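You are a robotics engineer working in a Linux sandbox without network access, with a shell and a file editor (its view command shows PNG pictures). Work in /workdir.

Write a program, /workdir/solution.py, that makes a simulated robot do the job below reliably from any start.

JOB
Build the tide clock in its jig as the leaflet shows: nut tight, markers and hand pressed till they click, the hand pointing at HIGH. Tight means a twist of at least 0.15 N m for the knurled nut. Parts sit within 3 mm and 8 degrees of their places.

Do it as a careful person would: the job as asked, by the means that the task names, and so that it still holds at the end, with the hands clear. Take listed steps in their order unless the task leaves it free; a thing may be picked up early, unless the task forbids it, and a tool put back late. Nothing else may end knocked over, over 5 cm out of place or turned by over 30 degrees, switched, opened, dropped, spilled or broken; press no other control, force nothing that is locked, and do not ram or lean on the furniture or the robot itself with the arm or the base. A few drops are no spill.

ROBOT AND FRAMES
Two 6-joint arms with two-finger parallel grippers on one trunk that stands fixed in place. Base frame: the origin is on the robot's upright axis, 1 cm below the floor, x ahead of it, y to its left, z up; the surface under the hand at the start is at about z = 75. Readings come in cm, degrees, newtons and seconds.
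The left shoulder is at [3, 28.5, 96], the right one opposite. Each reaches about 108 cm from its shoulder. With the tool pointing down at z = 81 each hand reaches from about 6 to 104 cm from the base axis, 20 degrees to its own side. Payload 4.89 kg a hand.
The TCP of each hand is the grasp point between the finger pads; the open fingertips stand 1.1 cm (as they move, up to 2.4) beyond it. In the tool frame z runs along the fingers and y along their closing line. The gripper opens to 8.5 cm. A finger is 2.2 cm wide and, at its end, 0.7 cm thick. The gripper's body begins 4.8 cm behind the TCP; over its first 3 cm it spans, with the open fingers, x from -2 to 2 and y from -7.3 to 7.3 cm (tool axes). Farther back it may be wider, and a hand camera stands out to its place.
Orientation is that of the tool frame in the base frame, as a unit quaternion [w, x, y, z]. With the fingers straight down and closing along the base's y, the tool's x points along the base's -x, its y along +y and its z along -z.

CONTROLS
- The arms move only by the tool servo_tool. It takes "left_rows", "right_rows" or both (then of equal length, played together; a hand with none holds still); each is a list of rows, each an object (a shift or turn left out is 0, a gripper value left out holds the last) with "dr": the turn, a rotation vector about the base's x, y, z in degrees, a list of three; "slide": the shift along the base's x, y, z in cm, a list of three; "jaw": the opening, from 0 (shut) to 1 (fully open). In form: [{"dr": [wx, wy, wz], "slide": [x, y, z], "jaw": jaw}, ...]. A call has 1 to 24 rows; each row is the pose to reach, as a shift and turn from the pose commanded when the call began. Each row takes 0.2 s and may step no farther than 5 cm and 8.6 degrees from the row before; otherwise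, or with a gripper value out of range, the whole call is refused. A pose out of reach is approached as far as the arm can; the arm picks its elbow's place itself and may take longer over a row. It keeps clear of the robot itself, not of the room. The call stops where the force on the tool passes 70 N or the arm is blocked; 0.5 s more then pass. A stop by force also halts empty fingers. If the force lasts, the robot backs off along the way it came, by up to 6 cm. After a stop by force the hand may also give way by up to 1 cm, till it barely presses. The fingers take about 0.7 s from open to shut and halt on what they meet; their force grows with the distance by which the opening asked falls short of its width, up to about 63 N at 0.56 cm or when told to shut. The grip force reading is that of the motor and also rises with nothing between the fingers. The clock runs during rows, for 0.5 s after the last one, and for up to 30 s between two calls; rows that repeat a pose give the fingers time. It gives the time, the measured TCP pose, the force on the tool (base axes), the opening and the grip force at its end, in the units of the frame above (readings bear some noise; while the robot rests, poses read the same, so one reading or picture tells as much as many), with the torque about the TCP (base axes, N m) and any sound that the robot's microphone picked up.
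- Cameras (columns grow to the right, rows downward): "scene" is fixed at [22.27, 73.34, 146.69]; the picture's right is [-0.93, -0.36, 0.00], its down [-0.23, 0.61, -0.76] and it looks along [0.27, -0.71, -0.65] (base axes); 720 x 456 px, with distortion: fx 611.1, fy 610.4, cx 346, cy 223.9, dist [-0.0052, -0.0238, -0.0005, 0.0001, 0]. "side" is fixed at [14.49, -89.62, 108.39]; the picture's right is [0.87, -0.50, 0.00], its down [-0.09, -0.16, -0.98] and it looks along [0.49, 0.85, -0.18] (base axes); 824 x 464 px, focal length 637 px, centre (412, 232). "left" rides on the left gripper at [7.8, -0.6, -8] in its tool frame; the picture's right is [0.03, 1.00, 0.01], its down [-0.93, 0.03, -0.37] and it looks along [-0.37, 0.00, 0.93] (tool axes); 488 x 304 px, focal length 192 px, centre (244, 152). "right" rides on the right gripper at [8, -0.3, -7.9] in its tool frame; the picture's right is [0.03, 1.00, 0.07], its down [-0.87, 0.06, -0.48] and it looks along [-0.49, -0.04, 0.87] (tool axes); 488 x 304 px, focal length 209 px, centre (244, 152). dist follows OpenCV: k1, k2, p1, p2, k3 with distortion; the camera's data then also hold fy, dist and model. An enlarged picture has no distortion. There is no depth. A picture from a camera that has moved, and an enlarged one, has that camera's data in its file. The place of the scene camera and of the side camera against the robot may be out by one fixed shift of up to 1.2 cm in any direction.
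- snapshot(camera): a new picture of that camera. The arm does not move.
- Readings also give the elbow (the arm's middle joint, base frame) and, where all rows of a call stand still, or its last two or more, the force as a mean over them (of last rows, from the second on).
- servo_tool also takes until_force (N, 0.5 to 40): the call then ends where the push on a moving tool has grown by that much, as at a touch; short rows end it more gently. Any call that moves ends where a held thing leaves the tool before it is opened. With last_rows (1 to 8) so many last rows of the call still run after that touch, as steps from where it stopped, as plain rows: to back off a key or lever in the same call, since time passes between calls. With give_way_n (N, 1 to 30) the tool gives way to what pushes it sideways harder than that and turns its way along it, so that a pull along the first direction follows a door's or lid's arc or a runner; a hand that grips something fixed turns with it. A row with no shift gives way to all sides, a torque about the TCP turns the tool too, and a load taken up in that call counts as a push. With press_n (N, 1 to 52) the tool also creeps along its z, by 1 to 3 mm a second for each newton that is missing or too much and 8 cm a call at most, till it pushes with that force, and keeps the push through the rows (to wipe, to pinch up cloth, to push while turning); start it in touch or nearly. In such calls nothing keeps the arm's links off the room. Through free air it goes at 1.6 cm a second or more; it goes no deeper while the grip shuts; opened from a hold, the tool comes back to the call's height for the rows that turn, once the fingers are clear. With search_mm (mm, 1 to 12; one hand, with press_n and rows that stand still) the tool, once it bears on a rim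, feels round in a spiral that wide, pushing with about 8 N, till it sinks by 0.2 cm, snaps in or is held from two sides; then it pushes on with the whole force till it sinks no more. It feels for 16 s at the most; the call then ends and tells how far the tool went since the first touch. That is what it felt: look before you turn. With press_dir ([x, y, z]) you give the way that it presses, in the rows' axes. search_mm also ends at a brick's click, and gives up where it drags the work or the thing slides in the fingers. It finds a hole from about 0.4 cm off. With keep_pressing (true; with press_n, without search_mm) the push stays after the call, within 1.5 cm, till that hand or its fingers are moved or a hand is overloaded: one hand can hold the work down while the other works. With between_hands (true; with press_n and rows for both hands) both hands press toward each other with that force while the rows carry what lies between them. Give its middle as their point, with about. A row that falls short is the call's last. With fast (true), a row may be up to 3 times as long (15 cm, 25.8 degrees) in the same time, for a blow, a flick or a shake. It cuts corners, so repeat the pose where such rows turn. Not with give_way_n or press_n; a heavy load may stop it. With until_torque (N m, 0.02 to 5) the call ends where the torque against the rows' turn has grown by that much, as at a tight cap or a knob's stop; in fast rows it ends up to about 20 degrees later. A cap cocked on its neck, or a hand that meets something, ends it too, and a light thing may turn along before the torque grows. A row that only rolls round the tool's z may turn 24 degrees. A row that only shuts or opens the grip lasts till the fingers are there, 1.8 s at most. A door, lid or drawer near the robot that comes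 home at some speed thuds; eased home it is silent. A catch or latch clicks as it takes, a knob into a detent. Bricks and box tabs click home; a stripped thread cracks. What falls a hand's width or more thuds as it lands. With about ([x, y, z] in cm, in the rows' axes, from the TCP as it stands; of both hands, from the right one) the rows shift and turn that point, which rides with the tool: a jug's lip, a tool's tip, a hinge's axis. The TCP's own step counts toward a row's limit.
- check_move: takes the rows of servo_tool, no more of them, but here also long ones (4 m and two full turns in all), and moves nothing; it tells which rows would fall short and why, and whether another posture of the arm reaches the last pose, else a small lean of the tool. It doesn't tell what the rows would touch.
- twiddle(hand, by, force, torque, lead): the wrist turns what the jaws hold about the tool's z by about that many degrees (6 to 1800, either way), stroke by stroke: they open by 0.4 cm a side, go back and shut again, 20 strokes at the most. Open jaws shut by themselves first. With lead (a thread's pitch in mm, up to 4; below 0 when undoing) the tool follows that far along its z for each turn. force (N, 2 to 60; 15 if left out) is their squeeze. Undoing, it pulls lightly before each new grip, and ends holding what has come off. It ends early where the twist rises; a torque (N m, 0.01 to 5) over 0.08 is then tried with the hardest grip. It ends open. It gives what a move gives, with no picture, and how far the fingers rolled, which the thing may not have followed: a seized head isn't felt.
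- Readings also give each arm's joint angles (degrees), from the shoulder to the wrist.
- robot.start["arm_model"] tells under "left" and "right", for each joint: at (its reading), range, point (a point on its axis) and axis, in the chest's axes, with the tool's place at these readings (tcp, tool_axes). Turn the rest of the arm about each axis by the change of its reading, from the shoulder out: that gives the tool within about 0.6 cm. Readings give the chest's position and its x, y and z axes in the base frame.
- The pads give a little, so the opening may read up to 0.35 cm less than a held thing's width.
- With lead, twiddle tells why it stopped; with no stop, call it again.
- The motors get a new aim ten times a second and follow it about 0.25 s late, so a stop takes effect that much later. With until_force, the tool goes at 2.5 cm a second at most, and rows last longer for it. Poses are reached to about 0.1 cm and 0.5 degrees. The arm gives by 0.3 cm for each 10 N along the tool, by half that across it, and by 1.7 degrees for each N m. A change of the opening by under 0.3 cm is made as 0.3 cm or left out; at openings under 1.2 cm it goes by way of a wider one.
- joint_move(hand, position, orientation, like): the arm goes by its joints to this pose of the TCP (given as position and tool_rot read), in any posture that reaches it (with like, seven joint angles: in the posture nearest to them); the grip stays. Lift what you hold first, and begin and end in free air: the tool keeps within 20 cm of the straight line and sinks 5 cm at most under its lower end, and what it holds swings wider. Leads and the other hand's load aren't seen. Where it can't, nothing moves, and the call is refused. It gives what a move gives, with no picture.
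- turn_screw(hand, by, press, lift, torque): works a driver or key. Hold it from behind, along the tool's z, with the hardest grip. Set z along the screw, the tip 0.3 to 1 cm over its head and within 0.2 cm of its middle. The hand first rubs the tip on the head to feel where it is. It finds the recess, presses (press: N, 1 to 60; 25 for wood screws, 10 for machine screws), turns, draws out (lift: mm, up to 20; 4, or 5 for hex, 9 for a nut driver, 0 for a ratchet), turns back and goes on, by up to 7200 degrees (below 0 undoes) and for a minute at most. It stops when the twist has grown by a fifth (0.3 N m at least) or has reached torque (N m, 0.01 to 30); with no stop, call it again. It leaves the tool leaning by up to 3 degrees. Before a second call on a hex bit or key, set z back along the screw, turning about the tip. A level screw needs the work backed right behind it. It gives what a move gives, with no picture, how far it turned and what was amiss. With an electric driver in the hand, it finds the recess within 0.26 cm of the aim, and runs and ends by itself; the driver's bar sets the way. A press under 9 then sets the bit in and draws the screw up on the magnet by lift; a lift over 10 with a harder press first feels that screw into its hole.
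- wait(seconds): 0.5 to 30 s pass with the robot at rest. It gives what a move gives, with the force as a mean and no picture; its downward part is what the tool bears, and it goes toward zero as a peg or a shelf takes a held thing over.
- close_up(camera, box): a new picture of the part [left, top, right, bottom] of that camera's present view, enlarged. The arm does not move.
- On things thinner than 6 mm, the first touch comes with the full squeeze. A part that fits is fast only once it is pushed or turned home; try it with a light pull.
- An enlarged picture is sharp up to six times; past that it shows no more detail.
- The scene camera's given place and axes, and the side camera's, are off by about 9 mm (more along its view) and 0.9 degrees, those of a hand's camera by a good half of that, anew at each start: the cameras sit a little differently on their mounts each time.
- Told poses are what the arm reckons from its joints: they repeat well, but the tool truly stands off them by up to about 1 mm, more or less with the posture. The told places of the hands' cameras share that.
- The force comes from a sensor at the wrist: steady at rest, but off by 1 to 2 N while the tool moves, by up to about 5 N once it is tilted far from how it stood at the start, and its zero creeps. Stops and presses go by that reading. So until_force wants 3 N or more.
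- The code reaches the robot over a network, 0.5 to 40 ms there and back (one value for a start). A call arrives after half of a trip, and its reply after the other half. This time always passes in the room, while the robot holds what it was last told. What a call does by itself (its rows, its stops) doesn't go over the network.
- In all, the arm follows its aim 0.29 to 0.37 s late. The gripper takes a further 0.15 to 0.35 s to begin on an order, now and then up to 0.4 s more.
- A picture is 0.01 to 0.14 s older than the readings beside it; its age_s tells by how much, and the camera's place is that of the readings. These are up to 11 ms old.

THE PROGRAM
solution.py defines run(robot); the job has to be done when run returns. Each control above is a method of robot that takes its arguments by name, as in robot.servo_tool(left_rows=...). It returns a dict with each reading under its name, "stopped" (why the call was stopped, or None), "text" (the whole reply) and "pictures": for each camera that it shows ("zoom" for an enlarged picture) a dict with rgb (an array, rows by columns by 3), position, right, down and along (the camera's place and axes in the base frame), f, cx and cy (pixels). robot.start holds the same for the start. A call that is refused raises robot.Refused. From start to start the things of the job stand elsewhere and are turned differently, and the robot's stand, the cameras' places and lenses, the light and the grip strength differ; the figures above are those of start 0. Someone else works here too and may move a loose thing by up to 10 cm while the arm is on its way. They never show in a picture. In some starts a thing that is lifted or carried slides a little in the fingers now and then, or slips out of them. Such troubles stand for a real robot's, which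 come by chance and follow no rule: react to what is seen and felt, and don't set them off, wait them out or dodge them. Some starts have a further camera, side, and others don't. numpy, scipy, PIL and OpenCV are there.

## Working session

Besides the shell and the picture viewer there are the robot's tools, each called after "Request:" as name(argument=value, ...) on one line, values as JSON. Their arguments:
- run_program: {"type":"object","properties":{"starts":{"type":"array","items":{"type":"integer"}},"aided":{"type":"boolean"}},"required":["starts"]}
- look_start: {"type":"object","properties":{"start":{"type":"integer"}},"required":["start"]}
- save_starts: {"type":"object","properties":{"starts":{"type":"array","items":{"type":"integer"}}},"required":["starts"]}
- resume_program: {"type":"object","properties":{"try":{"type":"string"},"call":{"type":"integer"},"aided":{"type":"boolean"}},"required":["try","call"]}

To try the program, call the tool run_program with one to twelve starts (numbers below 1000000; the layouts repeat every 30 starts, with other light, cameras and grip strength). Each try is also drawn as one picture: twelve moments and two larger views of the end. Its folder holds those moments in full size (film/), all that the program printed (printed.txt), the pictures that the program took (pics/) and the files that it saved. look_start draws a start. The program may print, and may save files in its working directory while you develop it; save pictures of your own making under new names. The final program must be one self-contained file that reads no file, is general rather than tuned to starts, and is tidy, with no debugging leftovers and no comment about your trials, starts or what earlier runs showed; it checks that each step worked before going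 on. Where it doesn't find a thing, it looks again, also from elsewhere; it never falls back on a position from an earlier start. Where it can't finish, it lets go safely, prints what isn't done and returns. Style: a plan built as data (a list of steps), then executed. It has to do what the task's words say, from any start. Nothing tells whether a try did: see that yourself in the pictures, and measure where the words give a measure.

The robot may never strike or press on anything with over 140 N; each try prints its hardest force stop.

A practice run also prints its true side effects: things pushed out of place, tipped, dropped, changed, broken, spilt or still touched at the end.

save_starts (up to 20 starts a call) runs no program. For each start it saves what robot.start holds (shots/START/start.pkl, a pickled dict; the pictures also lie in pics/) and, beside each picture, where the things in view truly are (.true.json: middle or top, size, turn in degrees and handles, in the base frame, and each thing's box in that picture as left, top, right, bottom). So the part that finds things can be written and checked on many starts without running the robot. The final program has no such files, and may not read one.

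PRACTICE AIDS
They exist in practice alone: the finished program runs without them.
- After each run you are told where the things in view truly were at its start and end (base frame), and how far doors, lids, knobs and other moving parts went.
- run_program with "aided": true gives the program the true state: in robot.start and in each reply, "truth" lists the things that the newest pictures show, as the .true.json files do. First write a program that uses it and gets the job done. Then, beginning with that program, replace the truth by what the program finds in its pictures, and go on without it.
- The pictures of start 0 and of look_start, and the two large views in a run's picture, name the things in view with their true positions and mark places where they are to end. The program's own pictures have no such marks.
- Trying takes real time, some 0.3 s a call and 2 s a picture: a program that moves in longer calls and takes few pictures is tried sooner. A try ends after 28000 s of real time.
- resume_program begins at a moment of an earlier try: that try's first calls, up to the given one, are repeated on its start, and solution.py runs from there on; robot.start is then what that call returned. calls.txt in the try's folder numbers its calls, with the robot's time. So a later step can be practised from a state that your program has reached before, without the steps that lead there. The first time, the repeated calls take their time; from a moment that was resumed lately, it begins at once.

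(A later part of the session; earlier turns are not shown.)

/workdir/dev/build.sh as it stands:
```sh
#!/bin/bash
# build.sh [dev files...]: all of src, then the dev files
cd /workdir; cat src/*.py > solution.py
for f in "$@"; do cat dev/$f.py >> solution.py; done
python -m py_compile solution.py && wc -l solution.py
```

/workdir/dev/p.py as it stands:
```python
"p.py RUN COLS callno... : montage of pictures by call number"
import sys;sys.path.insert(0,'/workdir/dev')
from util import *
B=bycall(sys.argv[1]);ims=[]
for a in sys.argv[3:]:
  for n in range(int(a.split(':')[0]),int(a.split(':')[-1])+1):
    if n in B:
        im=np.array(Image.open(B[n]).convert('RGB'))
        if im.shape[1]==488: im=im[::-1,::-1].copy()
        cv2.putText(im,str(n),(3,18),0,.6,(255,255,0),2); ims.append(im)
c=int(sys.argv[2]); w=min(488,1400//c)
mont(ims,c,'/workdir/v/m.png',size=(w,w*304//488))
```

```bash
cd /workdir && cat src/70_job.py src/80_run.py src/30_find.py
```

```text
# ---------------------------------------------------------------- the steps of the job

NUT_START, NUT_TORQUE, THREAD_PITCH = 0.85, 0.25, 1.0   # cm over the dial's face, N m, mm
HAND_LOOSE, HAND_SEAT = 1.57, 1.17                      # cm over the dial's face
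HARDEST_PRESS = 62.0
ATTEMPTS = 7

Step = collections.namedtuple("Step", "title action arguments", defaults=[()])


def fit_movement(bench):
    part = bring(bench, "movement", None)
    let_go(bench.arm)
    views = from_two_sides(bench, bench.arm, bench.jig.p + 2 * Z, 22, 13)
    part.pose, share = fit(views, part.pose, movement_outline, (0.3, 0.3, 0.3, 3, 3, 3, 0), (8, 4, 2, 2), "hues")
    off = bench.jig.holding(part.pose)
    note("movement sits", off, share)
    if share < 0.4 or norm(off.p[:2]) > 0.35 or off.p[2] > 0.3 or norm(turn_between(np.eye(3), off.R)) > 4:
        raise Setback("the movement does not sit in the jig's pocket")
    part.fitted = True


def fit_dial(bench):
    seat = Pose(bench.jig.world(Z * (CASE_HEIGHT + DIAL_THICK)), bench.jig.R, bench.scale)
    seat.p[:2] = (seat.p[:2] + bench.parts[0].pose.world(Z * THREAD_TOP)[:2]) / 2
    for _ in range(7):
        bench.park(bench.right)
        bench.arm = bench.left
        try:
            measure_dial(bench, bench.left)
        except Setback:
            find_dial(bench, bench.left)
            measure_dial(bench, bench.left)
        note("dial off", seat.holding(bench.dial))
        if norm(bench.dial.p - seat.p) < 0.3 and norm(turn_between(bench.dial.R, seat.R)) < 2.5:
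            return
        move = next_dial_move(bench, seat)
        if move:
            move_dial(bench, *move)
        else:
            coax_dial(bench)
    raise Setback("the dial does not lie in the jig")


def waiting(bench, name):
    """The part of this name that stands at its seat and is not yet made fast, if there is one."""
    return next((part for part in bench.parts if part.name == name and not part.fitted), None)


def set_in(bench, name, place):
    """Sets a part loosely at its place on the dial, unless it is there already."""
    part = waiting(bench, name)
    if not part:
        part = bring(bench, name, place)
        let_go(bench.arm)
    part.pose = part.seat = bench.seat(place)
    return part


def fit_washer(bench):
    part = set_in(bench, "washer", np.zeros(3))
    if not stands_there(bench.look(bench.arm, part.middle, 19, 6, Z - 0.3 * X), part, 0.45):
        raise Setback("the washer does not lie on the dial")
    part.fitted = True


def feel_nut(arm):
    """The height of the nut's top, felt with the fingers on either side of the spindle."""
    arm.shift(1.5 * Z, stride=0.8)
    arm.set_jaws(1.35)
    arm.shift(-1.5 * Z, stride=0.2, until_force=4)
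    top = arm.pose.world(pad_rim(arm.opening))[:, 2].min()
    note("nut top", top - arm.dial.p[2] - arm.dial.s * (WASHER_THICK + NUT_THICK))
    arm.shift(3 * Z, stride=0.8)
    return top


def fit_nut(bench):
    part = waiting(bench, "nut") or bring(bench, "nut", Z * NUT_START)
    arm, height = bench.arm, NUT_START
    R = tool(arm.aim.yaw + 180)
    if not arm.held:
        bench.travel(arm, pinch(bench.dial.world(4 * Z), R, 0.25, 2 * NUT_RADIUS))
    arm.held = part.grip = None
    part.pose = part.seat = bench.seat(Z * WASHER_THICK)
    for _ in range(7):
        arm.go(pinch(bench.dial.world(Z * (height + 0.48)), R, 0.25, 2 * NUT_RADIUS), stride=0.25,
               opening=2 * NUT_RADIUS + 0.9)
        reply = bench.rig.call("twiddle", hand=arm.side, by=1800, force=20, torque=NUT_TORQUE, lead=THREAD_PITCH)
        arm.aim, height = arm.pose, max(WASHER_THICK, height - 0.3)
        arm.set_jaws(2 * NUT_RADIUS + 0.9)
        if "torque asked" in str(reply["stopped"]):
            break
    else:
        raise Setback("the nut does not come tight")
    if feel_nut(arm) > part.pose.world(Z * NUT_THICK)[2] + 0.4:
        raise Setback("the nut is not down on the washer")
    bench.left.dial = bench.right.dial = None
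    measure_dial(bench, arm)
    part.fitted = True


def push_till_click(rig, arm, part):
    """Presses down harder and harder till the part has clicked, and eases off again."""
    start = arm.pose
    unloaded = arm.force[2] - 25 * (start.p[2] - arm.aim.p[2])
    while rig.clicks == part.clicks and arm.force[2] - unloaded < HARDEST_PRESS and start.p[2] - arm.pose.p[2] < 1.0:
        if not arm.shift(-0.3 * Z):
            break
    arm.go(Pose(np.r_[arm.aim.p[:2], arm.pose.p[2]], arm.aim.R), stride=0.8)


def press_home(bench, part, height, travel):
    """Presses a part home with the shut fingers, unless it has clicked already or has more than `travel` to go."""
    rig, arm, top = bench.rig, bench.arm, part.pose.world(Z * height)
    if rig.clicks == part.clicks:
        if bench.touch(arm, top, part) < top[2] + travel:
            note("proud", arm.pose.world(pad_rim(0.0))[:, 2].min() - top[2])
            push_till_click(rig, arm, part)
        note("pressed", arm.pose.world(pad_rim(0.0))[:, 2].min() - top[2])
        arm.shift(3 * Z)
    if rig.clicks == part.clicks:
        part.seat = None
        raise Setback("the %s did not click" % part.name)
    part.fitted = True


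def fit_marker(bench, hour, colour):
    press_home(bench, set_in(bench, colour + " marker", HOURS[hour]), HEAD_HEIGHT, 0.6)


def hand_error(bench, view):
    """The angle from HIGH to where the hand on the spindle points."""
    seat = bench.seat(Z * HAND_SEAT)
    _, tip = hub_and_tip(view, Spot(seat.p, tint_at(view, seat.world(ring(0.3, 1.0))), 1.0))
    fits = (fit_part([view], "hand", seat.spun(spin), (0.1, 0.1, 0, 0, 0, 5, 0), (8, 4, 2, 2))
            for spin in (0, heading(tip - seat.p) - seat.yaw))
    hand, share = max(fits, key=lambda found: found[1])
    note("hand", seat.holding(hand), share)
    if share < 0.6:
        raise Setback("the hand is not seen on the spindle")
    return wrap(hand.yaw - seat.yaw)


def grip_hub(bench, arm, part):
    """Grips the hand on the spindle, with one finger over its pointer and one over its tail."""
    level, width = part.pose.world(0.8 * Z), 2 * HUB_RADIUS * bench.scale
    poses = [pinch(level, tool(part.pose.yaw + side), 0.3, width) for side in (90, -90, 60, -60)]
    pose = bench.hover(arm, [pose for pose in poses if abs(arm.roll(pose)) < 140], 2.5, width + 1.2)
    arm.go(pose, stride=0.25)
    arm.set_jaws(0.0)
    if abs(arm.opening - width) > 0.35:
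        raise Setback("the hand's hub was not gripped")


def aim_hand(bench, arm, part):
    """Turns the gripped hand till the camera shows it pointing at HIGH."""
    for _ in range(4):
        error = hand_error(bench, arm.picture(part.pose.p, 10))
        if abs(error) < 1.5:
            return
        arm.go(Pose(arm.aim.p, turn(-error * Z) @ arm.aim.R), sweep=3.0)
        part.pose = part.seat = bench.seat(Z * HAND_SEAT)
    raise Setback("the hand could not be aimed")


def fit_hand(bench):
    """Sets the hand on loosely, aims it and presses it home without letting go, for it cannot be turned later."""
    part, seat = set_in(bench, "hand", Z * HAND_LOOSE), bench.seat(Z * HAND_SEAT)
    arm = bench.arm
    part.pose = part.seat = seat.spun(hand_error(bench, bench.look(arm, seat.p, 19, 14, Z - 0.1 * X)))
    if bench.rig.clicks == part.clicks:
        grip_hub(bench, arm, part)
        aim_hand(bench, arm, part)
        push_till_click(bench.rig, arm, part)
        arm.set_jaws(arm.opening + 1.2)
        arm.shift(3 * Z, stride=0.8)
    press_home(bench, part, HUB_HEIGHT, 0.75)


def inspect(bench, markers):
    """Checks in a last look that every marker and the hand are as the leaflet shows."""
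    view = bench.look(bench.arm, bench.dial.p, 26, 20, Z - 0.1 * X)
    for hour, colour in markers:
        if marker_colour(tint_at(view, bench.dial.world(HOURS[hour] + ring(0.5, 1.3, 12)))) != colour:
            raise Setback("the marker at %d o'clock is not %s" % (hour or 12, colour))
    if abs(hand_error(bench, view)) > 7:
        raise Setback("the hand does not point at HIGH")


def is_at_seat(bench, part):
    view, seated = bench.look(bench.arm, part.seat.p, 22, 9), Part(part.kind, part.seat)
    return stands_there(view, seated) and unlikeness(tint_at(view, seated.middle + ring(0.62)), part.name) < 1.4


def free_hand(bench, arm):
    """Lays down what the hand carries, or else opens it and lifts it off the work."""
    part = arm.held
    if part and arm.opening > HANDLING[part.kind].width * bench.scale - 0.35:
        arm.shift(Z * np.clip(bench.table + 12 - arm.pose.p[2], 0, 4), stride=0.8)
        lay_down(bench, arm)
        return
    if part:
        part.pose = arm.pose.carrying(part.grip)
        arm.held = part.grip = None
    if arm.pose.p[2] < bench.table + 12:
        arm.set_jaws(arm.opening + 0.6)
        arm.shift(4 * Z, stride=0.8)
        arm.aim = arm.pose


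def recover(bench):
    """Frees the hands after a setback and drops what is no longer sure."""
    for arm in bench.rig.arms:
        free_hand(bench, arm)
    for part in [part for part in bench.parts if not part.fitted]:
        if part.seat and part.name in TINTS and is_at_seat(bench, part):
            part.pose = part.seat
        else:
            forget(bench, part)


def assembly(marker_steps):
    """The leaflet's steps in their order."""
    markers = [marker for step in marker_steps for marker in step]
    return [Step("set the movement into the jig", fit_movement),
            Step("lay the dial over the movement", fit_dial),
            Step("look over the small parts", look_over_parts),
            Step("put the washer on", fit_washer),
            Step("screw the nut tight", fit_nut),
            *(Step("press the %s marker in at %d o'clock" % (colour, hour or 12), fit_marker, (hour, colour))
              for hour, colour in markers),
            Step("press the hand on, pointing at HIGH", fit_hand),
            Step("check the finished clock", inspect, (markers,))]


def persist(bench, step):
    """Carries out one step, trying again after setbacks."""
    for attempt in range(ATTEMPTS):
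        try:
            if attempt:
                recover(bench)
            return step.action(bench, *step.arguments)
        except bench.rig.mishaps as setback:
            print("%s: %s" % (step.title, setback))
            note("SETBACK", step.title, repr(setback), where(setback))
    raise Setback("could not " + step.title)


def stand_down(bench):
    """Lets go of everything and takes both hands away from the work."""
    for action, arm in itertools.product((free_hand, Bench.park), bench.rig.arms):
        try:
            action(bench, arm)
        except bench.rig.mishaps as setback:
            print("While standing down: %s" % setback)


def run(robot):
    bench = Bench(robot)
    plan = [Step("find the dial, the jig and the leaflet", take_stock), Step("build the clock", None)]
    try:
        plan = assembly(persist(bench, plan[0]))
        while plan:
            persist(bench, plan[0])
            plan.pop(0)
        print("The tide clock is built.")
    except Setback as setback:
        print("Stopped: %s. Not done: %s." % (setback, "; ".join(step.title for step in plan)))
    finally:
        stand_down(bench)
# ---------------------------------------------------------------- finding the large things

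BENCH_X, BENCH_Y = (15.0, 108.0), (-66.0, 66.0)


def dial_outline(view, pose):
    return [path_edge(view, pose, ring(HOLE, -0.08, 24, hole), 3.0) for hole in DIAL_HOLES]


def face_outline(view, pose):
    return dial_outline(view, pose) + silhouette(view, pose, [DIAL_BODY], 4.0)


def jig_outline(view, pose):
    edges = silhouette(view, pose, [JIG_BOARD], 5.0)
    edges += [path_edge(view, pose, ring(0.385, 0.0, 24, screw), 3.0) for screw in JIG_SCREWS]
    for half in (POCKET_INNER, POCKET_OUTER):
        wall = np.vstack([[half, POCKET_GAP, POCKET_HEIGHT], np.roll(square(half, POCKET_HEIGHT), 2, 0),
                          [half, -POCKET_GAP, POCKET_HEIGHT]])
        edges.append(path_edge(view, pose, wall, 5.0, closed=False))
    return edges


def rack_outline(view, pose):
    block = square(1.0) * [RACK_DEEP, RACK_WIDE, 0]
    tray = [[x, y, TRAY_TOP] for x, y in ((-RACK_DEEP - 1, RACK_WIDE), (TRAY_END, RACK_WIDE),
                                          (TRAY_END, -RACK_WIDE), (-RACK_DEEP - 1, -RACK_WIDE))]
    return [path_edge(view, pose, block), path_edge(view, pose, tray, closed=False)]


def plan_outline(view, pose):
    return [path_edge(view, pose, square(PLAN_HALF) + PLAN_MIDDLE, 2.0)]


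def leaflet_outline(view, pose):
    return [path_edge(view, pose, SHEET[::-1], 6.0)] + plan_outline(view, pose)


def dark_spots(view, z):
    """The places of round dark spots of a hole's size on a level at this height."""
    xs, ys = np.arange(*BENCH_X, 0.12), np.arange(*BENCH_Y, 0.12)
    image, valid = view.flat(Pose(Z * z), xs, ys)
    grey = image.mean(-1)
    around = cv2.morphologyEx(grey, cv2.MORPH_CLOSE, cv2.getStructuringElement(cv2.MORPH_ELLIPSE, (15, 15)))
    _, _, stats, centres = cv2.connectedComponentsWithStats(((grey < 0.68 * around) & valid).astype(np.uint8))
    wide, high, area = stats[:, 2], stats[:, 3], stats[:, 4]
    ok = (area > 10) & (area < 100) & (area > 0.55 * wide * high) & (np.abs(np.log(wide / high)) < 0.6)
    return np.c_[xs[0] + 0.12 * centres[ok, 1], ys[0] + 0.12 * centres[ok, 0], np.full(ok.sum(), z)]


def spot_dial(views, z):
    """The dial's rough pose from its ring of holes, but for its turn by whole hours."""
    spots = np.vstack([dark_spots(view, z) for view in views])
    flat = spots[:, 0] + 1j * spots[:, 1]
    hours = np.exp(1j * np.arange(12) * np.pi / 6)
    most, found = 6.5, None
    for centre in flat:
        near = flat[np.abs(np.abs(flat - centre) / DIAL_RING - 1) < 0.2] - centre
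        for arm in near:
            score = np.exp(-(np.abs(arm * hours[:, None] - near).min(1) / 0.5) ** 2).sum()
            if score > most:
                most = score
                found = Pose([centre.real, centre.imag, z], turn(Z * np.angle(arm, True)), abs(arm) / DIAL_RING)
    return found


def ink(views, dial, points):
    """How far each point, from 0 to 1, differs in brightness from the dial's face."""
    total, count = np.full(len(points), 0.005), np.full(len(points), 0.01)
    for view in views:
        uv, face = view.project(points), view.project(dial.world(ring(5.8, 0, 90)))
        red, blank = (np.log(view.sample(pixels)[:, 0] + 1) for pixels in (uv, face))
        total += view.shows(uv) * np.clip(np.abs(red - np.median(blank)) / 0.4, 0, 1)
        count += view.shows(uv)
    return total / count


def orient_dial(views, dial):
    """Turns the dial by whole hours till its corners and the bars printed beside HIGH agree."""
    across = np.r_[np.linspace(5.9, 8.0, 8), -np.linspace(5.9, 8.0, 8)]
    bars, blank = box((7.2, 8.1), across, (0,)), box((6.3, -6.3, -7.2, -8.1), across, (0,))
    trials = [dial.spun(30 * k) for k in range(12)]
    scores = [ink(views, dial, trial.world(bars)).mean() - 2 * ink(views, dial, trial.world(blank)).mean()
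              for trial in trials]
    return trials[np.argmax(scores)], max(scores) - sorted(scores)[-2]


def fit_dial_face(views, dial):
    """The dial's pose near a guess, however it leans, and the share of its outline that is seen."""
    middle = meeting_point(views, [snap(view, dial, face_outline, 1.6)[0].p for view in views])
    fits = []
    for lean in np.vstack([np.zeros(3), ring(7, 0, 6), ring(15, 0, 12)]):
        guess = Pose(middle, turn(lean) @ dial.R, dial.s)
        fits.append(fit(views, guess, face_outline, (1, 1, 0.5, 3, 3, 4, 0), (8, 6, 4, 2, 2)))
        if fits[-1][1] > 0.65:
            break
    return max(fits, key=lambda found: found[1])


def fit_leaflet(views, guess):
    """The leaflet's pose somewhere beside a guess, and the share of its outline that is seen."""
    fits = []
    for yaw, aside in itertools.product((0, -5, 5, -12, 12), (0, -8, 8, -16, 16)):
        rough = Pose(guess.world(aside * Y), turn(Z * yaw) @ guess.R)
        rough, _ = snap(views[int(aside > 0)], rough, leaflet_outline, 7.0, "darkness")
        fits.append(fit(views, rough, leaflet_outline, (3, 3, 0.2, 1, 1, 6, 0.02), (12, 6, 3, 2), "darkness"))
        if fits[-1][1] > 0.9:
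            break
    return max(fits, key=lambda found: found[1])


def best_rectangles(inside, outside, cell, halves, yaws, count=3):
    """The best (score, row, column, yaw) of rectangles that hold `inside` and are ringed by `outside`."""
    n = int((np.hypot(*halves) + 2.5) / cell)
    grid = np.stack(np.mgrid[-n:n + 1, -n:n + 1], -1) * cell
    scores = []
    for yaw in yaws:
        beyond = (np.abs(grid @ turn(Z * yaw)[:2, :2]) - halves).max(-1)
        core = (beyond < 0) * (1.0 + 3.0 * (beyond > -1.5))
        rim = 1.0 * ((beyond > 0) & (beyond < 1.5))
        scores.append(sum(cv2.filter2D(image.astype(np.float32), -1, kernel / kernel.sum(),
                                       borderType=cv2.BORDER_CONSTANT)
                          for image, kernel in ((inside, core), (outside, rim))))
    top, which = np.max(scores, 0), np.argmax(scores, 0)
    found = []
    for _ in range(count):
        i, j = np.unravel_index(top.argmax(), top.shape)
        found.append((top[i, j], i, j, yaws[which[i, j]]))
        cv2.circle(top, (int(j), int(i)), int(min(halves) / cell), -9.0, -1)
    return found


def bench_tint(image, valid):
    """The tint of the green bench top: the commonest greenish one."""
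    tints = tint(image[valid])
    counts, reds, blues = np.histogram2d(tints[:, 0], tints[:, 1], 40, [[-0.9, -0.08], [-0.7, 0.15]])
    i, j = np.unravel_index(ndimage.gaussian_filter(counts, 1.5, mode="constant").argmax(), counts.shape)
    return np.array([reds[i:i + 2].mean(), blues[j:j + 2].mean()])


def spot_slabs(view, z, halves, wooden):
    """Rough poses of wooden or else black rectangles of this size on the bench, the likeliest first."""
    cell = 0.3
    xs, ys = np.arange(*BENCH_X, cell), np.arange(*BENCH_Y, cell)
    image, valid = view.flat(Pose(Z * z), xs, ys)
    off, grey = tint(image) - bench_tint(image, valid), image.mean(-1)
    green = ramp(norm(off, axis=-1), 0.24, 0.14) * valid
    if wooden:
        alike = ramp(off[..., 0] - off[..., 1], 0.3, 0.45) * (off[..., 0] < 1.0) * valid
    else:
        alike = (1 - green) * ramp(grey / np.average(grey, weights=green + 1e-9), 1.3, 0.9) * valid
        alike *= ramp(norm(tint(image) - view.white, axis=-1), 0.45, 0.3)
    yaws = np.arange(0, 90 if halves[0] == halves[1] else 180, 3)
    found = best_rectangles(alike - green, 0.5 * (green - alike), cell, np.array(halves), yaws)
    return [Pose([xs[i], ys[j], z], turn(Z * yaw)) for score, i, j, yaw in found if score > 0.6]


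def spot_scrap_tray(view, ground):
    """The pose and body of the red scrap tray to the right of this frame on the bench, or None."""
    cell = 0.3
    xs, ys = np.arange(-22.0, 26.0, cell), np.arange(-76.0, -30.0, cell)
    image, valid = view.flat(ground.shifted(0.7 * SCRAP_HEIGHT * Z), xs, ys)
    colour = chroma(tint(image) - view.white)
    red = (np.abs(colour) > 0.45) & (np.abs(np.angle(colour, True) + 5) < 30) & valid
    red = cv2.morphologyEx(red.astype(np.uint8), cv2.MORPH_OPEN, np.ones((4, 4), np.uint8))
    outlines = cv2.findContours(red.T.copy(), cv2.RETR_EXTERNAL, cv2.CHAIN_APPROX_NONE)[0]
    patch = max(outlines, key=cv2.contourArea, default=None)
    if patch is None or cv2.contourArea(patch) * cell ** 2 < 30:
        return None
    (i, j), sides, yaw = cv2.minAreaRect(patch)
    deep, wide = np.array(sides) * cell / 2 + 0.6
    return (ground.carrying(Pose([xs[0] + cell * i, ys[0] + cell * j, 0], turn(Z * yaw))),
            box((-deep, deep), (-wide, wide), (0, SCRAP_HEIGHT)))


def ramp(value, zero, one):
    return np.clip((value - zero) / (one - zero), 0, 1)


def quarter_turns(pose):
    return [pose.spun(angle) for angle in (0, 90, 180, 270)]


def locate(views, guesses, outline, reach, layer="smooth"):
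    """The best fit of an upright thing from several guesses, and the share of its outline that is seen."""
    fits = [fit(views, snap(views[0], guess, outline, reach, layer)[0], outline,
                (2, 2, 1, 0, 0, 8, 0.004), (12, 6, 3, 2, 2), layer) for guess in guesses]
    return max(fits, key=lambda found: evidence(views, found[0], outline, layer))


def solve_mount(sightings, dial, felt=None):
    """Corrects a hand camera's mount, in place, from its views of the dial; returns the dial's pose.

    Each sighting is a view with the holes it shows and their pixels. Every view may
    be off by a small shift of its own, as the arm's reckoning is. `felt` is a point of
    the dial's face that the fingers have touched.
    """
    mount = sightings[0][0].mount

    def misses(x):
        mount[:] = x[:6]
        pose = dial.nudged(x[6:13])
        seen = [(view.project(pose.world(holes) + shift) - uv).ravel()
                for (view, holes, uv), shift in zip(sightings, x[13:].reshape(-1, 3))]
        return np.concatenate(seen + [[0.0 if felt is None else 30 * pose.local(felt)[2]]])

    spread = np.r_[0.5, 0.5, 1.2, 0.5, 0.5, 0.5, 3, 3, 3, 0.1, 0.1, 5, 0.1, np.full(3 * len(sightings), 0.04)]
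    start = np.r_[mount, np.zeros(len(spread) - 6)]
    x = least_squares(lambda x: np.r_[misses(x) / 0.4, x / spread], start, x_scale=spread).x
    misses(x)
    return dial.nudged(x[6:13]), np.abs(x[13:]).max()
```

```bash
cd /workdir && cat dev/l.sh dev/res.sh && dev/build.sh trace full stress
```

```text
#!/bin/bash
# l.sh RUN [from [to [width]]]: notes of a run
f=$(ls /workdir/runs/${1/./_start}/log.txt /workdir/runs/$1_*/log.txt 2>/dev/null | head -1)
awk -v a=${2:-0} -v b=${3:-99999} '{n=substr($1,2)+0; if ($1!~/^#/ || (n>=a && n<=b)) print}' $f | grep -E "${ALL:+.|}"'twiddle|!!|heard|cpu|\. check|^#[0-9]+ +[a-zA-Z]|^[^#]' | grep -v -e CHECKP -e '\. pic' | sed -e 's/ s[01]\.[0-9]*>/>/g' -e "s/{'hand.*lead': 1.0}//" -e 's/  */ /g' | cut -c1-${4:-170}
#!/bin/bash
# res.sh RUNDIR K [STOP] [extra dev files]: build a program that resumes at step K
cd /workdir; f=$(ls runs/$1/ck_*_$2.pkl | tail -1); dev/build.sh trace full "${@:4}" >/dev/null
echo "_BLOB='$(base64 -w0 $f)'" >> solution.py; echo "_STOP=${3:-99}" >> solution.py; echo $f
2463 solution.py
```

Request:
run_program(starts=[69,70,61,45])

```text
start 69: the program ran to its end; ended at 1421 s after 931 calls; force stops 0; side effects: none; picture: runs/035_start69/film.png
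truly, at the start (base frame, cm): clock movement middle [37.7, 16.9, 75.6], turned -130.0 degrees; tide dial middle [57.7, 18.2, 78.1], turned 21.0 degrees; dial washer middle [46.6, -14.3, 74.6], turned 174.0 degrees; sea glass marker middle [50.2, -20.2, 74.9], turned -10.0 degrees; sea glass marker middle [48.5, -24.4, 74.9], turned -135.0 degrees; sea glass marker middle [51.9, -39.5, 74.0], turned -71.0 degrees; sea glass marker middle [61.6, -34.9, 74.0], turned 101.0 degrees; sea glass marker middle [69.5, -30.4, 74.0], turned -96.0 degrees; sea glass marker middle [51.8, -16.1, 74.9], turned -72.0 degrees; sea glass marker middle [54.5, -21.9, 74.9], turned -131.0 degrees; sea glass marker middle [58.8, -23.6, 74.9], turned -174.0 degrees; sea glass marker middle [52.9, -26.1, 74.9], turned -60.0 degrees; sea glass marker middle [56.1, -17.8, 74.9], turned -127.0 degrees; sea glass marker middle [60.5, -19.5, 74.9], turned 82.0 degrees; sea glass marker middle [66.0, -38.1, 73.9], turned -108.0 degrees; knurled nut middle [44.1, -23.7, 74.0], turned -90.0 degrees
truly, at the end (base frame, cm): clock movement middle [55.8, 0.9, 76.8], turned -96.0 degrees; tide dial middle [54.5, 1.1, 76.5], turned -95.0 degrees; dial washer middle [54.6, 1.1, 77.3], turned 178.0 degrees; sea glass marker middle [61.5, 0.5, 77.3], turned -15.0 degrees; sea glass marker middle [48.2, -1.9, 77.3], turned -95.0 degrees; sea glass marker middle [50.5, -4.6, 77.3], turned -155.0 degrees; sea glass marker middle [53.9, -5.9, 77.3], turned -155.0 degrees; sea glass marker middle [57.5, -5.2, 77.3], turned 154.0 degrees; sea glass marker middle [60.2, -2.9, 77.3], turned -47.0 degrees; sea glass marker middle [47.5, 1.7, 77.3], turned 64.0 degrees; sea glass marker middle [51.5,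 7.4, 77.3], turned -164.0 degrees; sea glass marker middle [48.8, 5.1, 77.3], turned -20.0 degrees; sea glass marker middle [55.1, 8.1, 77.3], turned -34.0 degrees; sea glass marker middle [58.5, 6.8, 77.3], turned 64.0 degrees; sea glass marker middle [60.8, 4.1, 77.3], turned -66.0 degrees; knurled nut middle [54.5, 1.1, 77.8], turned -118.0 degrees
screw the nut tight: dropped
screw the nut tight: the nut was not gripped
press the white marker in at 3 o'clock: dropped
press the brown marker in at 6 o'clock: dropped
press the green marker in at 1 o'clock: dropped
press the hand on, pointing at HIGH: dropped
press the hand on, pointing at HIGH: the hand is not seen on the spindle
press the hand on, pointing at HIGH: the hand is not seen on the spindle
press the hand on, pointing at HIGH: the hand is not seen on the spindle
press the hand on, pointing at HIGH: the hand is not seen on the spindle
press the hand on, pointing at HIGH: the hand is not seen on the spindle
press the hand on, pointing at HIGH: the hand is not seen on the spindle
etback("could not " + step.title)
<run_path>.Setback: could not press the hand on, pointing at HIGH

start 70: the program ran to its end; ended at 1466 s after 987 calls; force stops 0; side effects: none; picture: runs/035_start70/film.png
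truly, at the start (base frame, cm): clock movement middle [47.0, 24.9, 76.5], turned -167.0 degrees; tide dial middle [65.1, 28.1, 79.0], turned -172.0 degrees; dial washer middle [49.7, -12.0, 75.6], turned -150.0 degrees; sea glass marker middle [56.7, -19.4, 75.9], turned 69.0 degrees; sea glass marker middle [55.0, -10.6, 75.9], turned 70.0 degrees; sea glass marker middle [57.7, -34.5, 74.9], turned -179.0 degrees; sea glass marker middle [49.9, -31.0, 74.9], turned -39.0 degrees; sea glass marker middle [60.5, -14.1, 75.9], turned -114.0 degrees; sea glass marker middle [61.3, -18.5, 75.9], turned -148.0 degrees; sea glass marker middle [64.2, -8.8, 75.9], turned -93.0 degrees; sea glass marker middle [79.2, -21.3, 74.9], turned 110.0 degrees; sea glass marker middle [59.6, -9.7, 75.9], turned -22.0 degrees; sea glass marker middle [73.4, -20.7, 74.9], turned 71.0 degrees; sea glass marker middle [55.9, -15.0, 75.9], turned 168.0 degrees; sea glass marker middle [73.6, -25.2, 74.9], turned 158.0 degrees; knurled nut middle [52.4, -17.1, 74.9], turned -156.0 degrees
truly, at the end (base frame, cm): clock movement middle [61.9, 8.0, 77.8], turned -93.0 degrees; tide dial middle [60.7, 8.0, 77.5], turned -93.0 degrees; dial washer middle [60.7, 8.0, 78.2], turned -131.0 degrees; sea glass marker middle [67.8, 7.6, 78.3], turned 126.0 degrees; sea glass marker middle [66.6, 4.1, 78.3], turned 8.0 degrees; sea glass marker middle [54.4, 4.8, 78.3], turned -52.0 degrees; sea glass marker middle [61.1, 15.0, 78.3], turned 72.0 degrees; sea glass marker middle [63.9, 1.7, 78.3], turned -48.0 degrees; sea glass marker middle [56.9, 2.1, 78.3], turned -136.0 degrees; sea glass marker middle [53.7, 8.3, 78.3], turned -33.0 degrees; sea glass marker middle [64.6, 13.9, 78.3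], turned -31.0 degrees; sea glass marker middle [57.5, 14.3, 78.3], turned 21.0 degrees; sea glass marker middle [60.3, 0.9, 78.3], turned -2.0 degrees; sea glass marker middle [54.8, 11.8, 78.3], turned 3.0 degrees; sea glass marker middle [67.0, 11.2, 78.3], turned -40.0 degrees; knurled nut middle [60.7, 8.0, 78.8], turned -74.0 degrees
screw the nut tight: the nut was not gripped
screw the nut tight: dropped
screw the nut tight: a part was lost or stopped while it was carried
screw the nut tight: the nut was not gripped
press the white marker in at 3 o'clock: the white marker is no longer where it was
press the white marker in at 3 o'clock: dropped
press the brown marker in at 6 o'clock: dropped
press the aqua marker in at 5 o'clock: a part was lost or stopped while it was carried
press the green marker in at 7 o'clock: dropped
press the hand on, pointing at HIGH: dropped
press the hand on, pointing at HIGH: the hand is not seen on the spindle
press the hand on, pointing at HIGH: the hand is not seen on the spindle
press the hand on, pointing at HIGH: the hand is not seen on the spindle
press the hand on, pointing at HIGH: the hand is not seen on the spindle
press the hand on, pointing at HIGH: the hand is not seen on the spindle
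press the hand on, pointing at HIGH: the hand is not seen on the spindle
etback("could not " + step.title)
<run_path>.Setback: could not press the hand on, pointing at HIGH

start 61: the program ran to its end; ended at 1431 s after 963 calls; force stops 0; side effects: none; picture: runs/035_start61/film.png
truly, at the start (base frame, cm): clock movement middle [43.2, 17.7, 77.5], turned 84.0 degrees; tide dial middle [64.6, 22.9, 79.9], turned 15.0 degrees; dial washer middle [47.7, -17.5, 76.5], turned -27.0 degrees; sea glass marker middle [58.2, -18.5, 76.8], turned 119.0 degrees; sea glass marker middle [53.3, -17.8, 76.8], turned -180.0 degrees; sea glass marker middle [73.6, -36.8, 75.8], turned 80.0 degrees; sea glass marker middle [56.9, -40.6, 75.8], turned -168.0 degrees; sea glass marker middle [71.0, -25.7, 75.8], turned -71.0 degrees; sea glass marker middle [56.9, -27.8, 76.8], turned 133.0 degrees; sea glass marker middle [62.5, -23.8, 76.8], turned 156.0 degrees; sea glass marker middle [57.6, -23.1, 76.8], turned 77.0 degrees; sea glass marker middle [73.3, -9.3, 75.8], turned -31.0 degrees; sea glass marker middle [52.7, -22.5, 76.8], turned -9.0 degrees; sea glass marker middle [52.1, -27.1, 76.8], turned -129.0 degrees; sea glass marker middle [83.6, -30.6, 75.8], turned 43.0 degrees; knurled nut middle [47.3, -21.2, 75.8], turned -8.0 degrees
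truly, at the end (base frame, cm): clock movement middle [61.8, -2.7, 78.8], turned -94.0 degrees; tide dial middle [60.5, -2.5, 78.5], turned -93.0 degrees; dial washer middle [60.5, -2.6, 79.3], turned -32.0 degrees; sea glass marker middle [67.9, -2.9, 79.4], turned 117.0 degrees; sea glass marker middle [53.9, -5.9, 79.4], turned 107.0 degrees; sea glass marker middle [63.9, -9.1, 79.4], turned -108.0 degrees; sea glass marker middle [60.1, -9.9, 79.4], turned -168.0 degrees; sea glass marker middle [56.5, -8.7, 79.4], turned -163.0 degrees; sea glass marker middle [66.7, -6.6, 79.4], turned 146.0 degrees; sea glass marker middle [53.1, -2.2, 79.4], turned -168.0 degrees; sea glass marker middle [54.3, 1.5, 79.4], turned 119.0 degrees; sea glass marker middle [67.1, 0.8, 79.4], turned 148.0 degrees; sea glass marker middle [60.9, 4.8, 79.4], turned -60.0 degrees; sea glass marker middle [57.1, 4.0, 79.4], turned -101.0 degrees; sea glass marker middle [64.5, 3.7, 79.4], turned 179.0 degrees; knurled nut middle [60.5, -2.6, 79.9], turned -58.0 degrees
screw the nut tight: the nut was not gripped
screw the nut tight: the nut was not gripped
screw the nut tight: dropped
screw the nut tight: a part was lost or stopped while it was carried
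screw the nut tight: the nut was not gripped
press the white marker in at 3 o'clock: dropped
press the brown marker in at 6 o'clock: dropped
press the green marker in at 1 o'clock: dropped
press the green marker in at 2 o'clock: the fingers met something beside the green marker
press the green marker in at 2 o'clock: the fingers met something beside the green marker
press the green marker in at 2 o'clock: the fingers met something beside the green marker
press the hand on, pointing at HIGH: dropped
DONE

start 45: the program ran to its end; ended at 3723 s after 2504 calls; force stops 0; side effects: tide marker6 broken; picture: runs/035_start45/film.png
truly, at the start (base frame, cm): clock movement middle [28.5, 8.2, 76.2], turned 88.0 degrees; tide dial middle [46.7, 12.6, 78.5], turned -83.0 degrees; dial washer middle [39.6, -23.3, 75.3], turned 19.0 degrees; sea glass marker middle [46.1, -31.3, 75.6], turned -174.0 degrees; sea glass marker middle [46.3, -17.4, 74.5], turned -109.0 degrees; sea glass marker middle [62.5, -38.3, 74.6], turned 38.0 degrees; sea glass marker middle [29.6, -29.1, 74.6], turned -25.0 degrees; sea glass marker middle [55.2, -25.7, 75.6], turned 5.0 degrees; sea glass marker middle [60.5, -19.2, 74.6], turned -151.0 degrees; sea glass marker middle [50.4, -26.2, 75.6], turned 174.0 degrees; sea glass marker middle [61.8, -32.9, 74.6], turned 76.0 degrees; sea glass marker middle [53.0, -18.1, 74.9], turned -87.0 degrees; sea glass marker middle [50.9, -30.8, 75.6], turned -121.0 degrees; sea glass marker middle [45.7, -26.7, 75.6], turned 152.0 degrees; sea glass marker middle [46.0, -45.0, 74.6], turned -112.0 degrees; knurled nut middle [25.3, -21.6, 74.2], turned -122.0 degrees
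truly, at the end (base frame, cm): clock movement middle [48.3, -4.2, 77.5], turned -92.0 degrees; tide dial middle [46.9, -4.1, 77.2], turned -91.0 degrees; dial washer middle [47.0, -4.1, 78.0], turned 30.0 degrees; sea glass marker middle [54.2, -4.3, 78.1], turned -115.0 degrees; sea glass marker middle [52.0, -17.7, 74.6], turned -174.0 degrees; sea glass marker middle [62.5, -38.3, 74.6], turned 38.0 degrees; sea glass marker middle [29.6, -29.1, 74.6], turned -25.0 degrees; sea glass marker middle [55.2, -25.7, 75.6], turned 5.0 degrees; sea glass marker middle [60.5, -19.2, 74.6], turned -151.0 degrees; sea glass marker middle [-1232.1, -1045.9, -6000.3], turned 13.0 degrees; sea glass marker middle [61.8, -32.9, 74.6], turned 76.0 degrees; sea glass marker middle [53.6, -16.7, 74.9], turned -143.0 degrees; sea glass marker middle [46.8, -11.4, 78.1], turned -59.0 degrees; sea glass marker middle [45.7, -26.7, 75.6], turned 152.0 degrees; sea glass marker middle [46.0, -45.0, 74.6], turned -112.0 degrees; knurled nut middle [47.0, -4.1, 78.6], turned 132.0 degrees
screw the nut tight: dropped
press the white marker in at 3 o'clock: dropped
press the brown marker in at 6 o'clock: dropped
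press the brown marker in at 6 o'clock: no brown marker was found
press the brown marker in at 6 o'clock: no brown marker was found
press the brown marker in at 6 o'clock: no brown marker was found
press the brown marker in at 6 o'clock: no brown marker was found
press the brown marker in at 6 o'clock: no brown marker was found
press the brown marker in at 6 o'clock: no brown marker was found
ack("could not " + step.title)
<run_path>.Setback: could not press the brown marker in at 6 o'clock
```

```bash
cd /workdir && dev/l.sh 035.69 860 | tail -50; echo; dev/l.sh 035.70 900 | tail -45
```

```text
#862 hand <[-0. 0.14 0. ] yaw-3.5 tilt0.0> 0.453
#862 SETBACK press the hand on, pointing at HIGH Setback('the hand is not seen on the spindle') fit_hand aim_hand hand_error
#867 stands hand [ 0.01 -0.05 0. ] 0.934
#870 hand <[ 0.02 -0.06 0. ] yaw7.9 tilt0.0> 0.922
#875 hand <[0.1 0.2 0. ] yaw88.4 tilt0.0> 0.574
#875 SETBACK press the hand on, pointing at HIGH Setback('the hand is not seen on the spindle') fit_hand aim_hand hand_error
#880 stands hand [ 0.02 -0.05 0. ] 0.940
#883 hand <[ 0.01 -0.05 0. ] yaw8.0 tilt0.0> 0.922
#888 hand <[0.03 0.13 0. ] yaw-2.1 tilt0.0> 0.433
#888 SETBACK press the hand on, pointing at HIGH Setback('the hand is not seen on the spindle') fit_hand aim_hand hand_error
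#893 stands hand [ 0.01 -0.07 0. ] 0.934
#896 hand <[ 0.03 -0.06 0. ] yaw7.9 tilt0.0> 0.922
#901 hand <[0.01 0.12 0. ] yaw-3.4 tilt0.0> 0.476
#901 SETBACK press the hand on, pointing at HIGH Setback('the hand is not seen on the spindle') fit_hand aim_hand hand_error
#906 stands hand [-0.01 -0.08 0. ] 0.934
#909 hand <[-0. -0.05 0. ] yaw7.8 tilt0.0> 0.923
#914 hand <[-0.01 0.18 0. ] yaw-3.7 tilt0.0> 0.467
#914 SETBACK press the hand on, pointing at HIGH Setback('the hand is not seen on the spindle') fit_hand aim_hand hand_error
#919 stands hand [-0. -0.08 0. ] 0.934
#922 hand <[ 0.02 -0.05 0. ] yaw7.8 tilt0.0> 0.922
#927 hand <[-0.03 0.17 0. ] yaw-1.8 tilt0.0> 0.481
#927 SETBACK press the hand on, pointing at HIGH Setback('the hand is not seen on the spindle') fit_hand aim_hand hand_error
#927 Traceback (most recent call last):
 File "solution.py", line 2424, in run
 persist(b,step)
 ~~~~~~~^^^^^^^^
 File "solution.py", line 2336, in persist
 raise Setback("could not " + step.title)
<run_path>.Setback: could not press the hand on, pointing at HIGH

#901 felt [0.11 0.19 0. ] [0.05 0.14 0. ] 0.831 0.150 [-0.8 -0.8 13.6]
#906 felt [-0.11 0.19 0. ] [-0.11 0.19 0. ] 0.010 -0.250 [-0.7 -0.8 4.3]
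#912 hand <[0.06 0.01 0. ] yaw3.0 tilt0.0> 0.927
#917 hand <[0.02 0.15 0. ] yaw-3.7 tilt0.0> 0.505
#917 SETBACK press the hand on, pointing at HIGH Setback('the hand is not seen on the spindle') fit_hand aim_hand hand_error
#922 stands hand [0.05 0.03 0. ] 0.934
#925 hand <[0.02 0.02 0. ] yaw3.5 tilt0.0> 0.922
#930 hand <[0.04 0.16 0. ] yaw-3.7 tilt0.0> 0.495
#930 SETBACK press the hand on, pointing at HIGH Setback('the hand is not seen on the spindle') fit_hand aim_hand hand_error
#935 stands hand [0.06 0.01 0. ] 0.929
#938 hand <[0.05 0.02 0. ] yaw3.5 tilt0.0> 0.922
#943 hand <[0.01 0.18 0. ] yaw-3.8 tilt0.0> 0.500
#943 SETBACK press the hand on, pointing at HIGH Setback('the hand is not seen on the spindle') fit_hand aim_hand hand_error
#948 stands hand [0.03 0.02 0. ] 0.929
#951 hand <[0.04 0.02 0. ] yaw3.5 tilt0.0> 0.922
#956 hand <[-0. 0.17 0. ] yaw-3.8 tilt0.0> 0.481
#956 SETBACK press the hand on, pointing at HIGH Setback('the hand is not seen on the spindle') fit_hand aim_hand hand_error
#961 stands hand [0.01 0.02 0. ] 0.929
#964 hand <[0. 0.05 0. ] yaw3.5 tilt0.0> 0.922
#969 hand <[-0.14 0.11 0. ] yaw-2.9 tilt0.0> 0.387
#969 SETBACK press the hand on, pointing at HIGH Setback('the hand is not seen on the spindle') fit_hand aim_hand hand_error
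#974 stands hand [0.03 0.03 0. ] 0.929
#977 hand <[0.03 0.01 0. ] yaw3.5 tilt0.0> 0.922
#982 hand <[0. 0.15 0. ] yaw-3.9 tilt0.0> 0.456
#982 SETBACK press the hand on, pointing at HIGH Setback('the hand is not seen on the spindle') fit_hand aim_hand hand_error
#982 Traceback (most recent call last):
 File "solution.py", line 2424, in run
 persist(b,step)
 ~~~~~~~^^^^^^^^
 File "solution.py", line 2336, in persist
 raise Setback("could not " + step.title)
<run_path>.Setback: could not press the hand on, pointing at HIGH
```

```bash
cd /workdir && dev/l.sh 035.45 | grep -n -A12 "DROPPED brown" | head -40; grep -h "nut top" runs/035*/log.txt
```

```text
117:#327 DROPPED brown marker 0.617 <[ 44.59 -14.2 83.61] yaw-164.7 tilt179.3>
118-#327 SETBACK press the brown marker in at 6 o'clock Setback('dropped') fit_marker set_in bring _hover2
119-#332 stands marker [0. 0. 0.] 0.000
120-#338 made out marker <[ 44.44 -15.06 76.51] axis89 tilt90.0> 0.182 [ 0.38 -0.41]
121-#341 stands marker [-0.14 -0.04 0. ] 0.826
122-#341 stands marker [-0.18 -0.07 0. ] 1.000
123-#347 made out marker <[46.55 6.05 78.37] axis-175 tilt64.2> 0.280 [ 0.2 -0.3]
124-#353 made out marker <[ 60.23 -19.24 74.57] axis28 tilt90.0> 0.988 [ 0.24 -0.21]
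125-#359 made out marker <[ 61.84 -32.64 74.55] axis-103 tilt90.0> 0.983 [ 0.19 -0.24]
126-#362 stands marker [ 0.01 -0.05 0. ] 1.000
127-#368 made out nut <[44.99 6.19 80.94] axis-92 tilt90.0> 0.542 [ 0.03 -0.3 ]
128-#374 made out hand <[ 40.93 -36.51 74.05] yaw98.6 tilt0.0> 0.903 [1.09 0.03]
129-#380 made out nut <[40.18 5.96 76.48] axis89 tilt90.0> 0.137 [ 0.24 -0.29]
#261 nut top 0.163
#301 nut top 0.110
#260 nut top 0.143
#298 nut top 0.138
```

```bash
cd /workdir && diff src_bak029/70_job.py src/70_job.py; grep -n -A14 "def pointer_heading" src_bak029/*.py; python dev/p.py 035.69 2 870 875 888; cp v/m.png v/m1.png; python dev/p.py 035.70 2 912 917 930; grep -h -E "^#[0-9]+ +hand <" runs/029*/log.txt runs/035_start61/log.txt | cut -c1-100
```

```text
6c6
< ATTEMPTS = 5
---
> ATTEMPTS = 7
18c18
<     if share < 0.4 or norm(off.p) > 0.3 or norm(turn_between(np.eye(3), off.R)) > 4:
---
>     if share < 0.4 or norm(off.p[:2]) > 0.35 or off.p[2] > 0.3 or norm(turn_between(np.eye(3), off.R)) > 4:
66a67,77
> def feel_nut(arm):
>     """The height of the nut's top, felt with the fingers on either side of the spindle."""
>     arm.shift(1.5 * Z, stride=0.8)
>     arm.set_jaws(1.35)
>     arm.shift(-1.5 * Z, stride=0.2, until_force=4)
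>     top = arm.pose.world(pad_rim(arm.opening))[:, 2].min()
>     note("nut top", top - arm.dial.p[2] - arm.dial.s * (WASHER_THICK + NUT_THICK))
>     arm.shift(3 * Z, stride=0.8)
>     return top
> 
> 
85c96,97
<     arm.shift(3.5 * Z, stride=0.8)
---
>     if feel_nut(arm) > part.pose.world(Z * NUT_THICK)[2] + 0.4:
>         raise Setback("the nut is not down on the washer")
88,89d99
<     if not stands_there(bench.look(arm, part.middle, 19, 7, Z - X), part):
<         raise Setback("the nut is not down on the washer")
103,104c113,114
< def press_home(bench, part, height):
<     """Presses on a part that stands in its seat with the shut fingers, unless it has clicked already."""
---
> def press_home(bench, part, height, travel):
>     """Presses a part home with the shut fingers, unless it has clicked already or has more than `travel` to go."""
107,109c117,119
<         bench.touch(arm, top, part)
<         note("proud", arm.pose.world(pad_rim(0.0))[:, 2].min() - top[2])
<         push_till_click(rig, arm, part)
---
>         if bench.touch(arm, top, part) < top[2] + travel:
>             note("proud", arm.pose.world(pad_rim(0.0))[:, 2].min() - top[2])
>             push_till_click(rig, arm, part)
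112a123
>         part.seat = None
118c129
<     press_home(bench, set_in(bench, colour + " marker", HOURS[hour]), HEAD_HEIGHT)
---
>     press_home(bench, set_in(bench, colour + " marker", HOURS[hour]), HEAD_HEIGHT, 0.6)
123a135
>     _, tip = hub_and_tip(view, Spot(seat.p, tint_at(view, seat.world(ring(0.3, 1.0))), 1.0))
125c137
<             for spin in (0, wrap(pointer_heading(view, seat.p) - seat.yaw)))
---
>             for spin in (0, heading(tip - seat.p) - seat.yaw))
166c178
<     press_home(bench, part, HUB_HEIGHT)
---
>     press_home(bench, part, HUB_HEIGHT, 0.75)
181c193
<     return stands_there(view, seated, 0.5) and unlikeness(tint_at(view, seated.middle + ring(0.62)), part.name) < 1.4
---
>     return stands_there(view, seated) and unlikeness(tint_at(view, seated.middle + ring(0.62)), part.name) < 1.4
196a209
>         arm.aim = arm.pose
src_bak029/35_parts.py:135:def pointer_heading(view, foot):
src_bak029/35_parts.py-136-    """The direction in which it is reddest around the foot of the hand's hub."""
src_bak029/35_parts.py-137-    ways = ring(1.0, 0.0, 180)
src_bak029/35_parts.py-138-    shades = [tint_at(view, foot + 0.2 * Z + np.linspace(2.2, 4.6, 12)[:, None] * way) for way in ways]
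src_bak029/35_parts.py-139-    return heading(ways[np.argmax(np.array(shades) @ [1.0, 0.2])])
src_bak029/35_parts.py-140-
src_bak029/35_parts.py-141-
src_bak029/35_parts.py-142-def postures(kind, view, middle):
src_bak029/35_parts.py-143-    """The ways in which a part may be lying."""
src_bak029/35_parts.py-144-    if kind == "hand":
src_bak029/35_parts.py-145-        yaw = pointer_heading(view, middle - MIDDLES[kind])
src_bak029/35_parts.py-146-        return [turn(Z * yaw) @ turn(X * roll) for roll in range(0, 360, 45)]
src_bak029/35_parts.py-147-    tilts = {"marker": (0, 65, 90, 120, 180), "nut": (0, 90), "washer": (0,)}[kind]
src_bak029/35_parts.py-148-    return [turn(Z * yaw) @ turn(Y * tilt) for tilt in tilts for yaw in range(0, 360, 30 if tilt % 180 else 360)]
src_bak029/35_parts.py-149-
#633 hand <[ 0.04 -0.    0.  ] yaw0.3 tilt0.0> 0.931
#638 hand <[0.   0.09 0.  ] yaw4.3 tilt0.0> 0.910
#640 hand <[0.04 0.07 0.  ] yaw-0.1 tilt0.0> 0.934
#649 hand <[-0.04 -0.05  0.  ] yaw-2.4 tilt0.0> 1.000
#672 hand <[ 0.04 -0.02  0.  ] yaw1.6 tilt0.0> 0.931
#677 hand <[-0.08  0.09  0.  ] yaw1.9 tilt0.0> 0.918
#679 hand <[-0.11  0.13  0.  ] yaw0.2 tilt0.0> 0.936
#687 hand <[ 0.01 -0.01  0.  ] yaw0.2 tilt0.0> 0.932
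#690 hand <[-0.05  0.02  0.  ] yaw0.3 tilt0.0> 0.925
#695 hand <[-0.07  0.19  0.  ] yaw0.4 tilt0.0> 0.990
#702 hand <[-0.05  0.02  0.  ] yaw0.1 tilt0.0> 0.929
#661 hand <[0.03 0.06 0.  ] yaw-1.1 tilt0.0> 0.923
#666 hand <[-0.04  0.2   0.  ] yaw-0.7 tilt0.0> 0.977
#674 hand <[-0.07  0.05  0.  ] yaw-1.2 tilt0.0> 0.925
#913 hand <[ 0.17 -0.07  0.  ] yaw-0.2 tilt0.0> 0.938
#918 hand <[-0.03  0.07  0.  ] yaw-0.1 tilt0.0> 0.972
#928 hand <[ 0.03 -0.09  0.  ] yaw-0.3 tilt0.0> 0.931
#657 hand <[0.09 0.08 0.  ] yaw0.2 tilt0.0> 0.928
#662 hand <[-0.07  0.18  0.  ] yaw0.3 tilt0.0> 0.937
#670 hand <[-0.06  0.03  0.  ] yaw0.2 tilt0.0> 0.929
#632 hand <[-0.07 -0.1   0.  ] yaw-0.1 tilt0.0> 0.923
#637 hand <[-0.04  0.1   0.  ] yaw-0.2 tilt0.0> 0.963
#645 hand <[-0.02 -0.1   0.  ] yaw-0.2 tilt0.0> 0.929
#650 hand <[-0.01  0.01  0.  ] yaw-0.5 tilt0.0> 0.927
#655 hand <[0.   0.17 0.  ] yaw-0.7 tilt0.0> 0.961
#663 hand <[-0.01 -0.01  0.  ] yaw-0.5 tilt0.0> 0.927
#666 hand <[0.09 0.1  0.  ] yaw-0.1 tilt0.0> 0.916
#671 hand <[-0.01  0.29  0.  ] yaw-0.2 tilt0.0> 0.927
#678 hand <[-0.04  0.1   0.  ] yaw-0.2 tilt0.0> 0.928
#681 hand <[ 0.   -0.03  0.  ] yaw-0.3 tilt0.0> 0.922
#687 hand <[0.04 0.15 0.  ] yaw0.6 tilt0.0> 0.922
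#696 hand <[0.02 0.04 0.  ] yaw1.0 tilt0.0> 0.929
#945 hand <[ 0.13 -0.    0.  ] yaw0.5 tilt0.0> 0.939
#950 hand <[-0.04  0.15  0.  ] yaw0.7 tilt0.0> 0.954
#961 hand <[0.02 0.05 0.  ] yaw0.6 tilt0.0> 0.932
```

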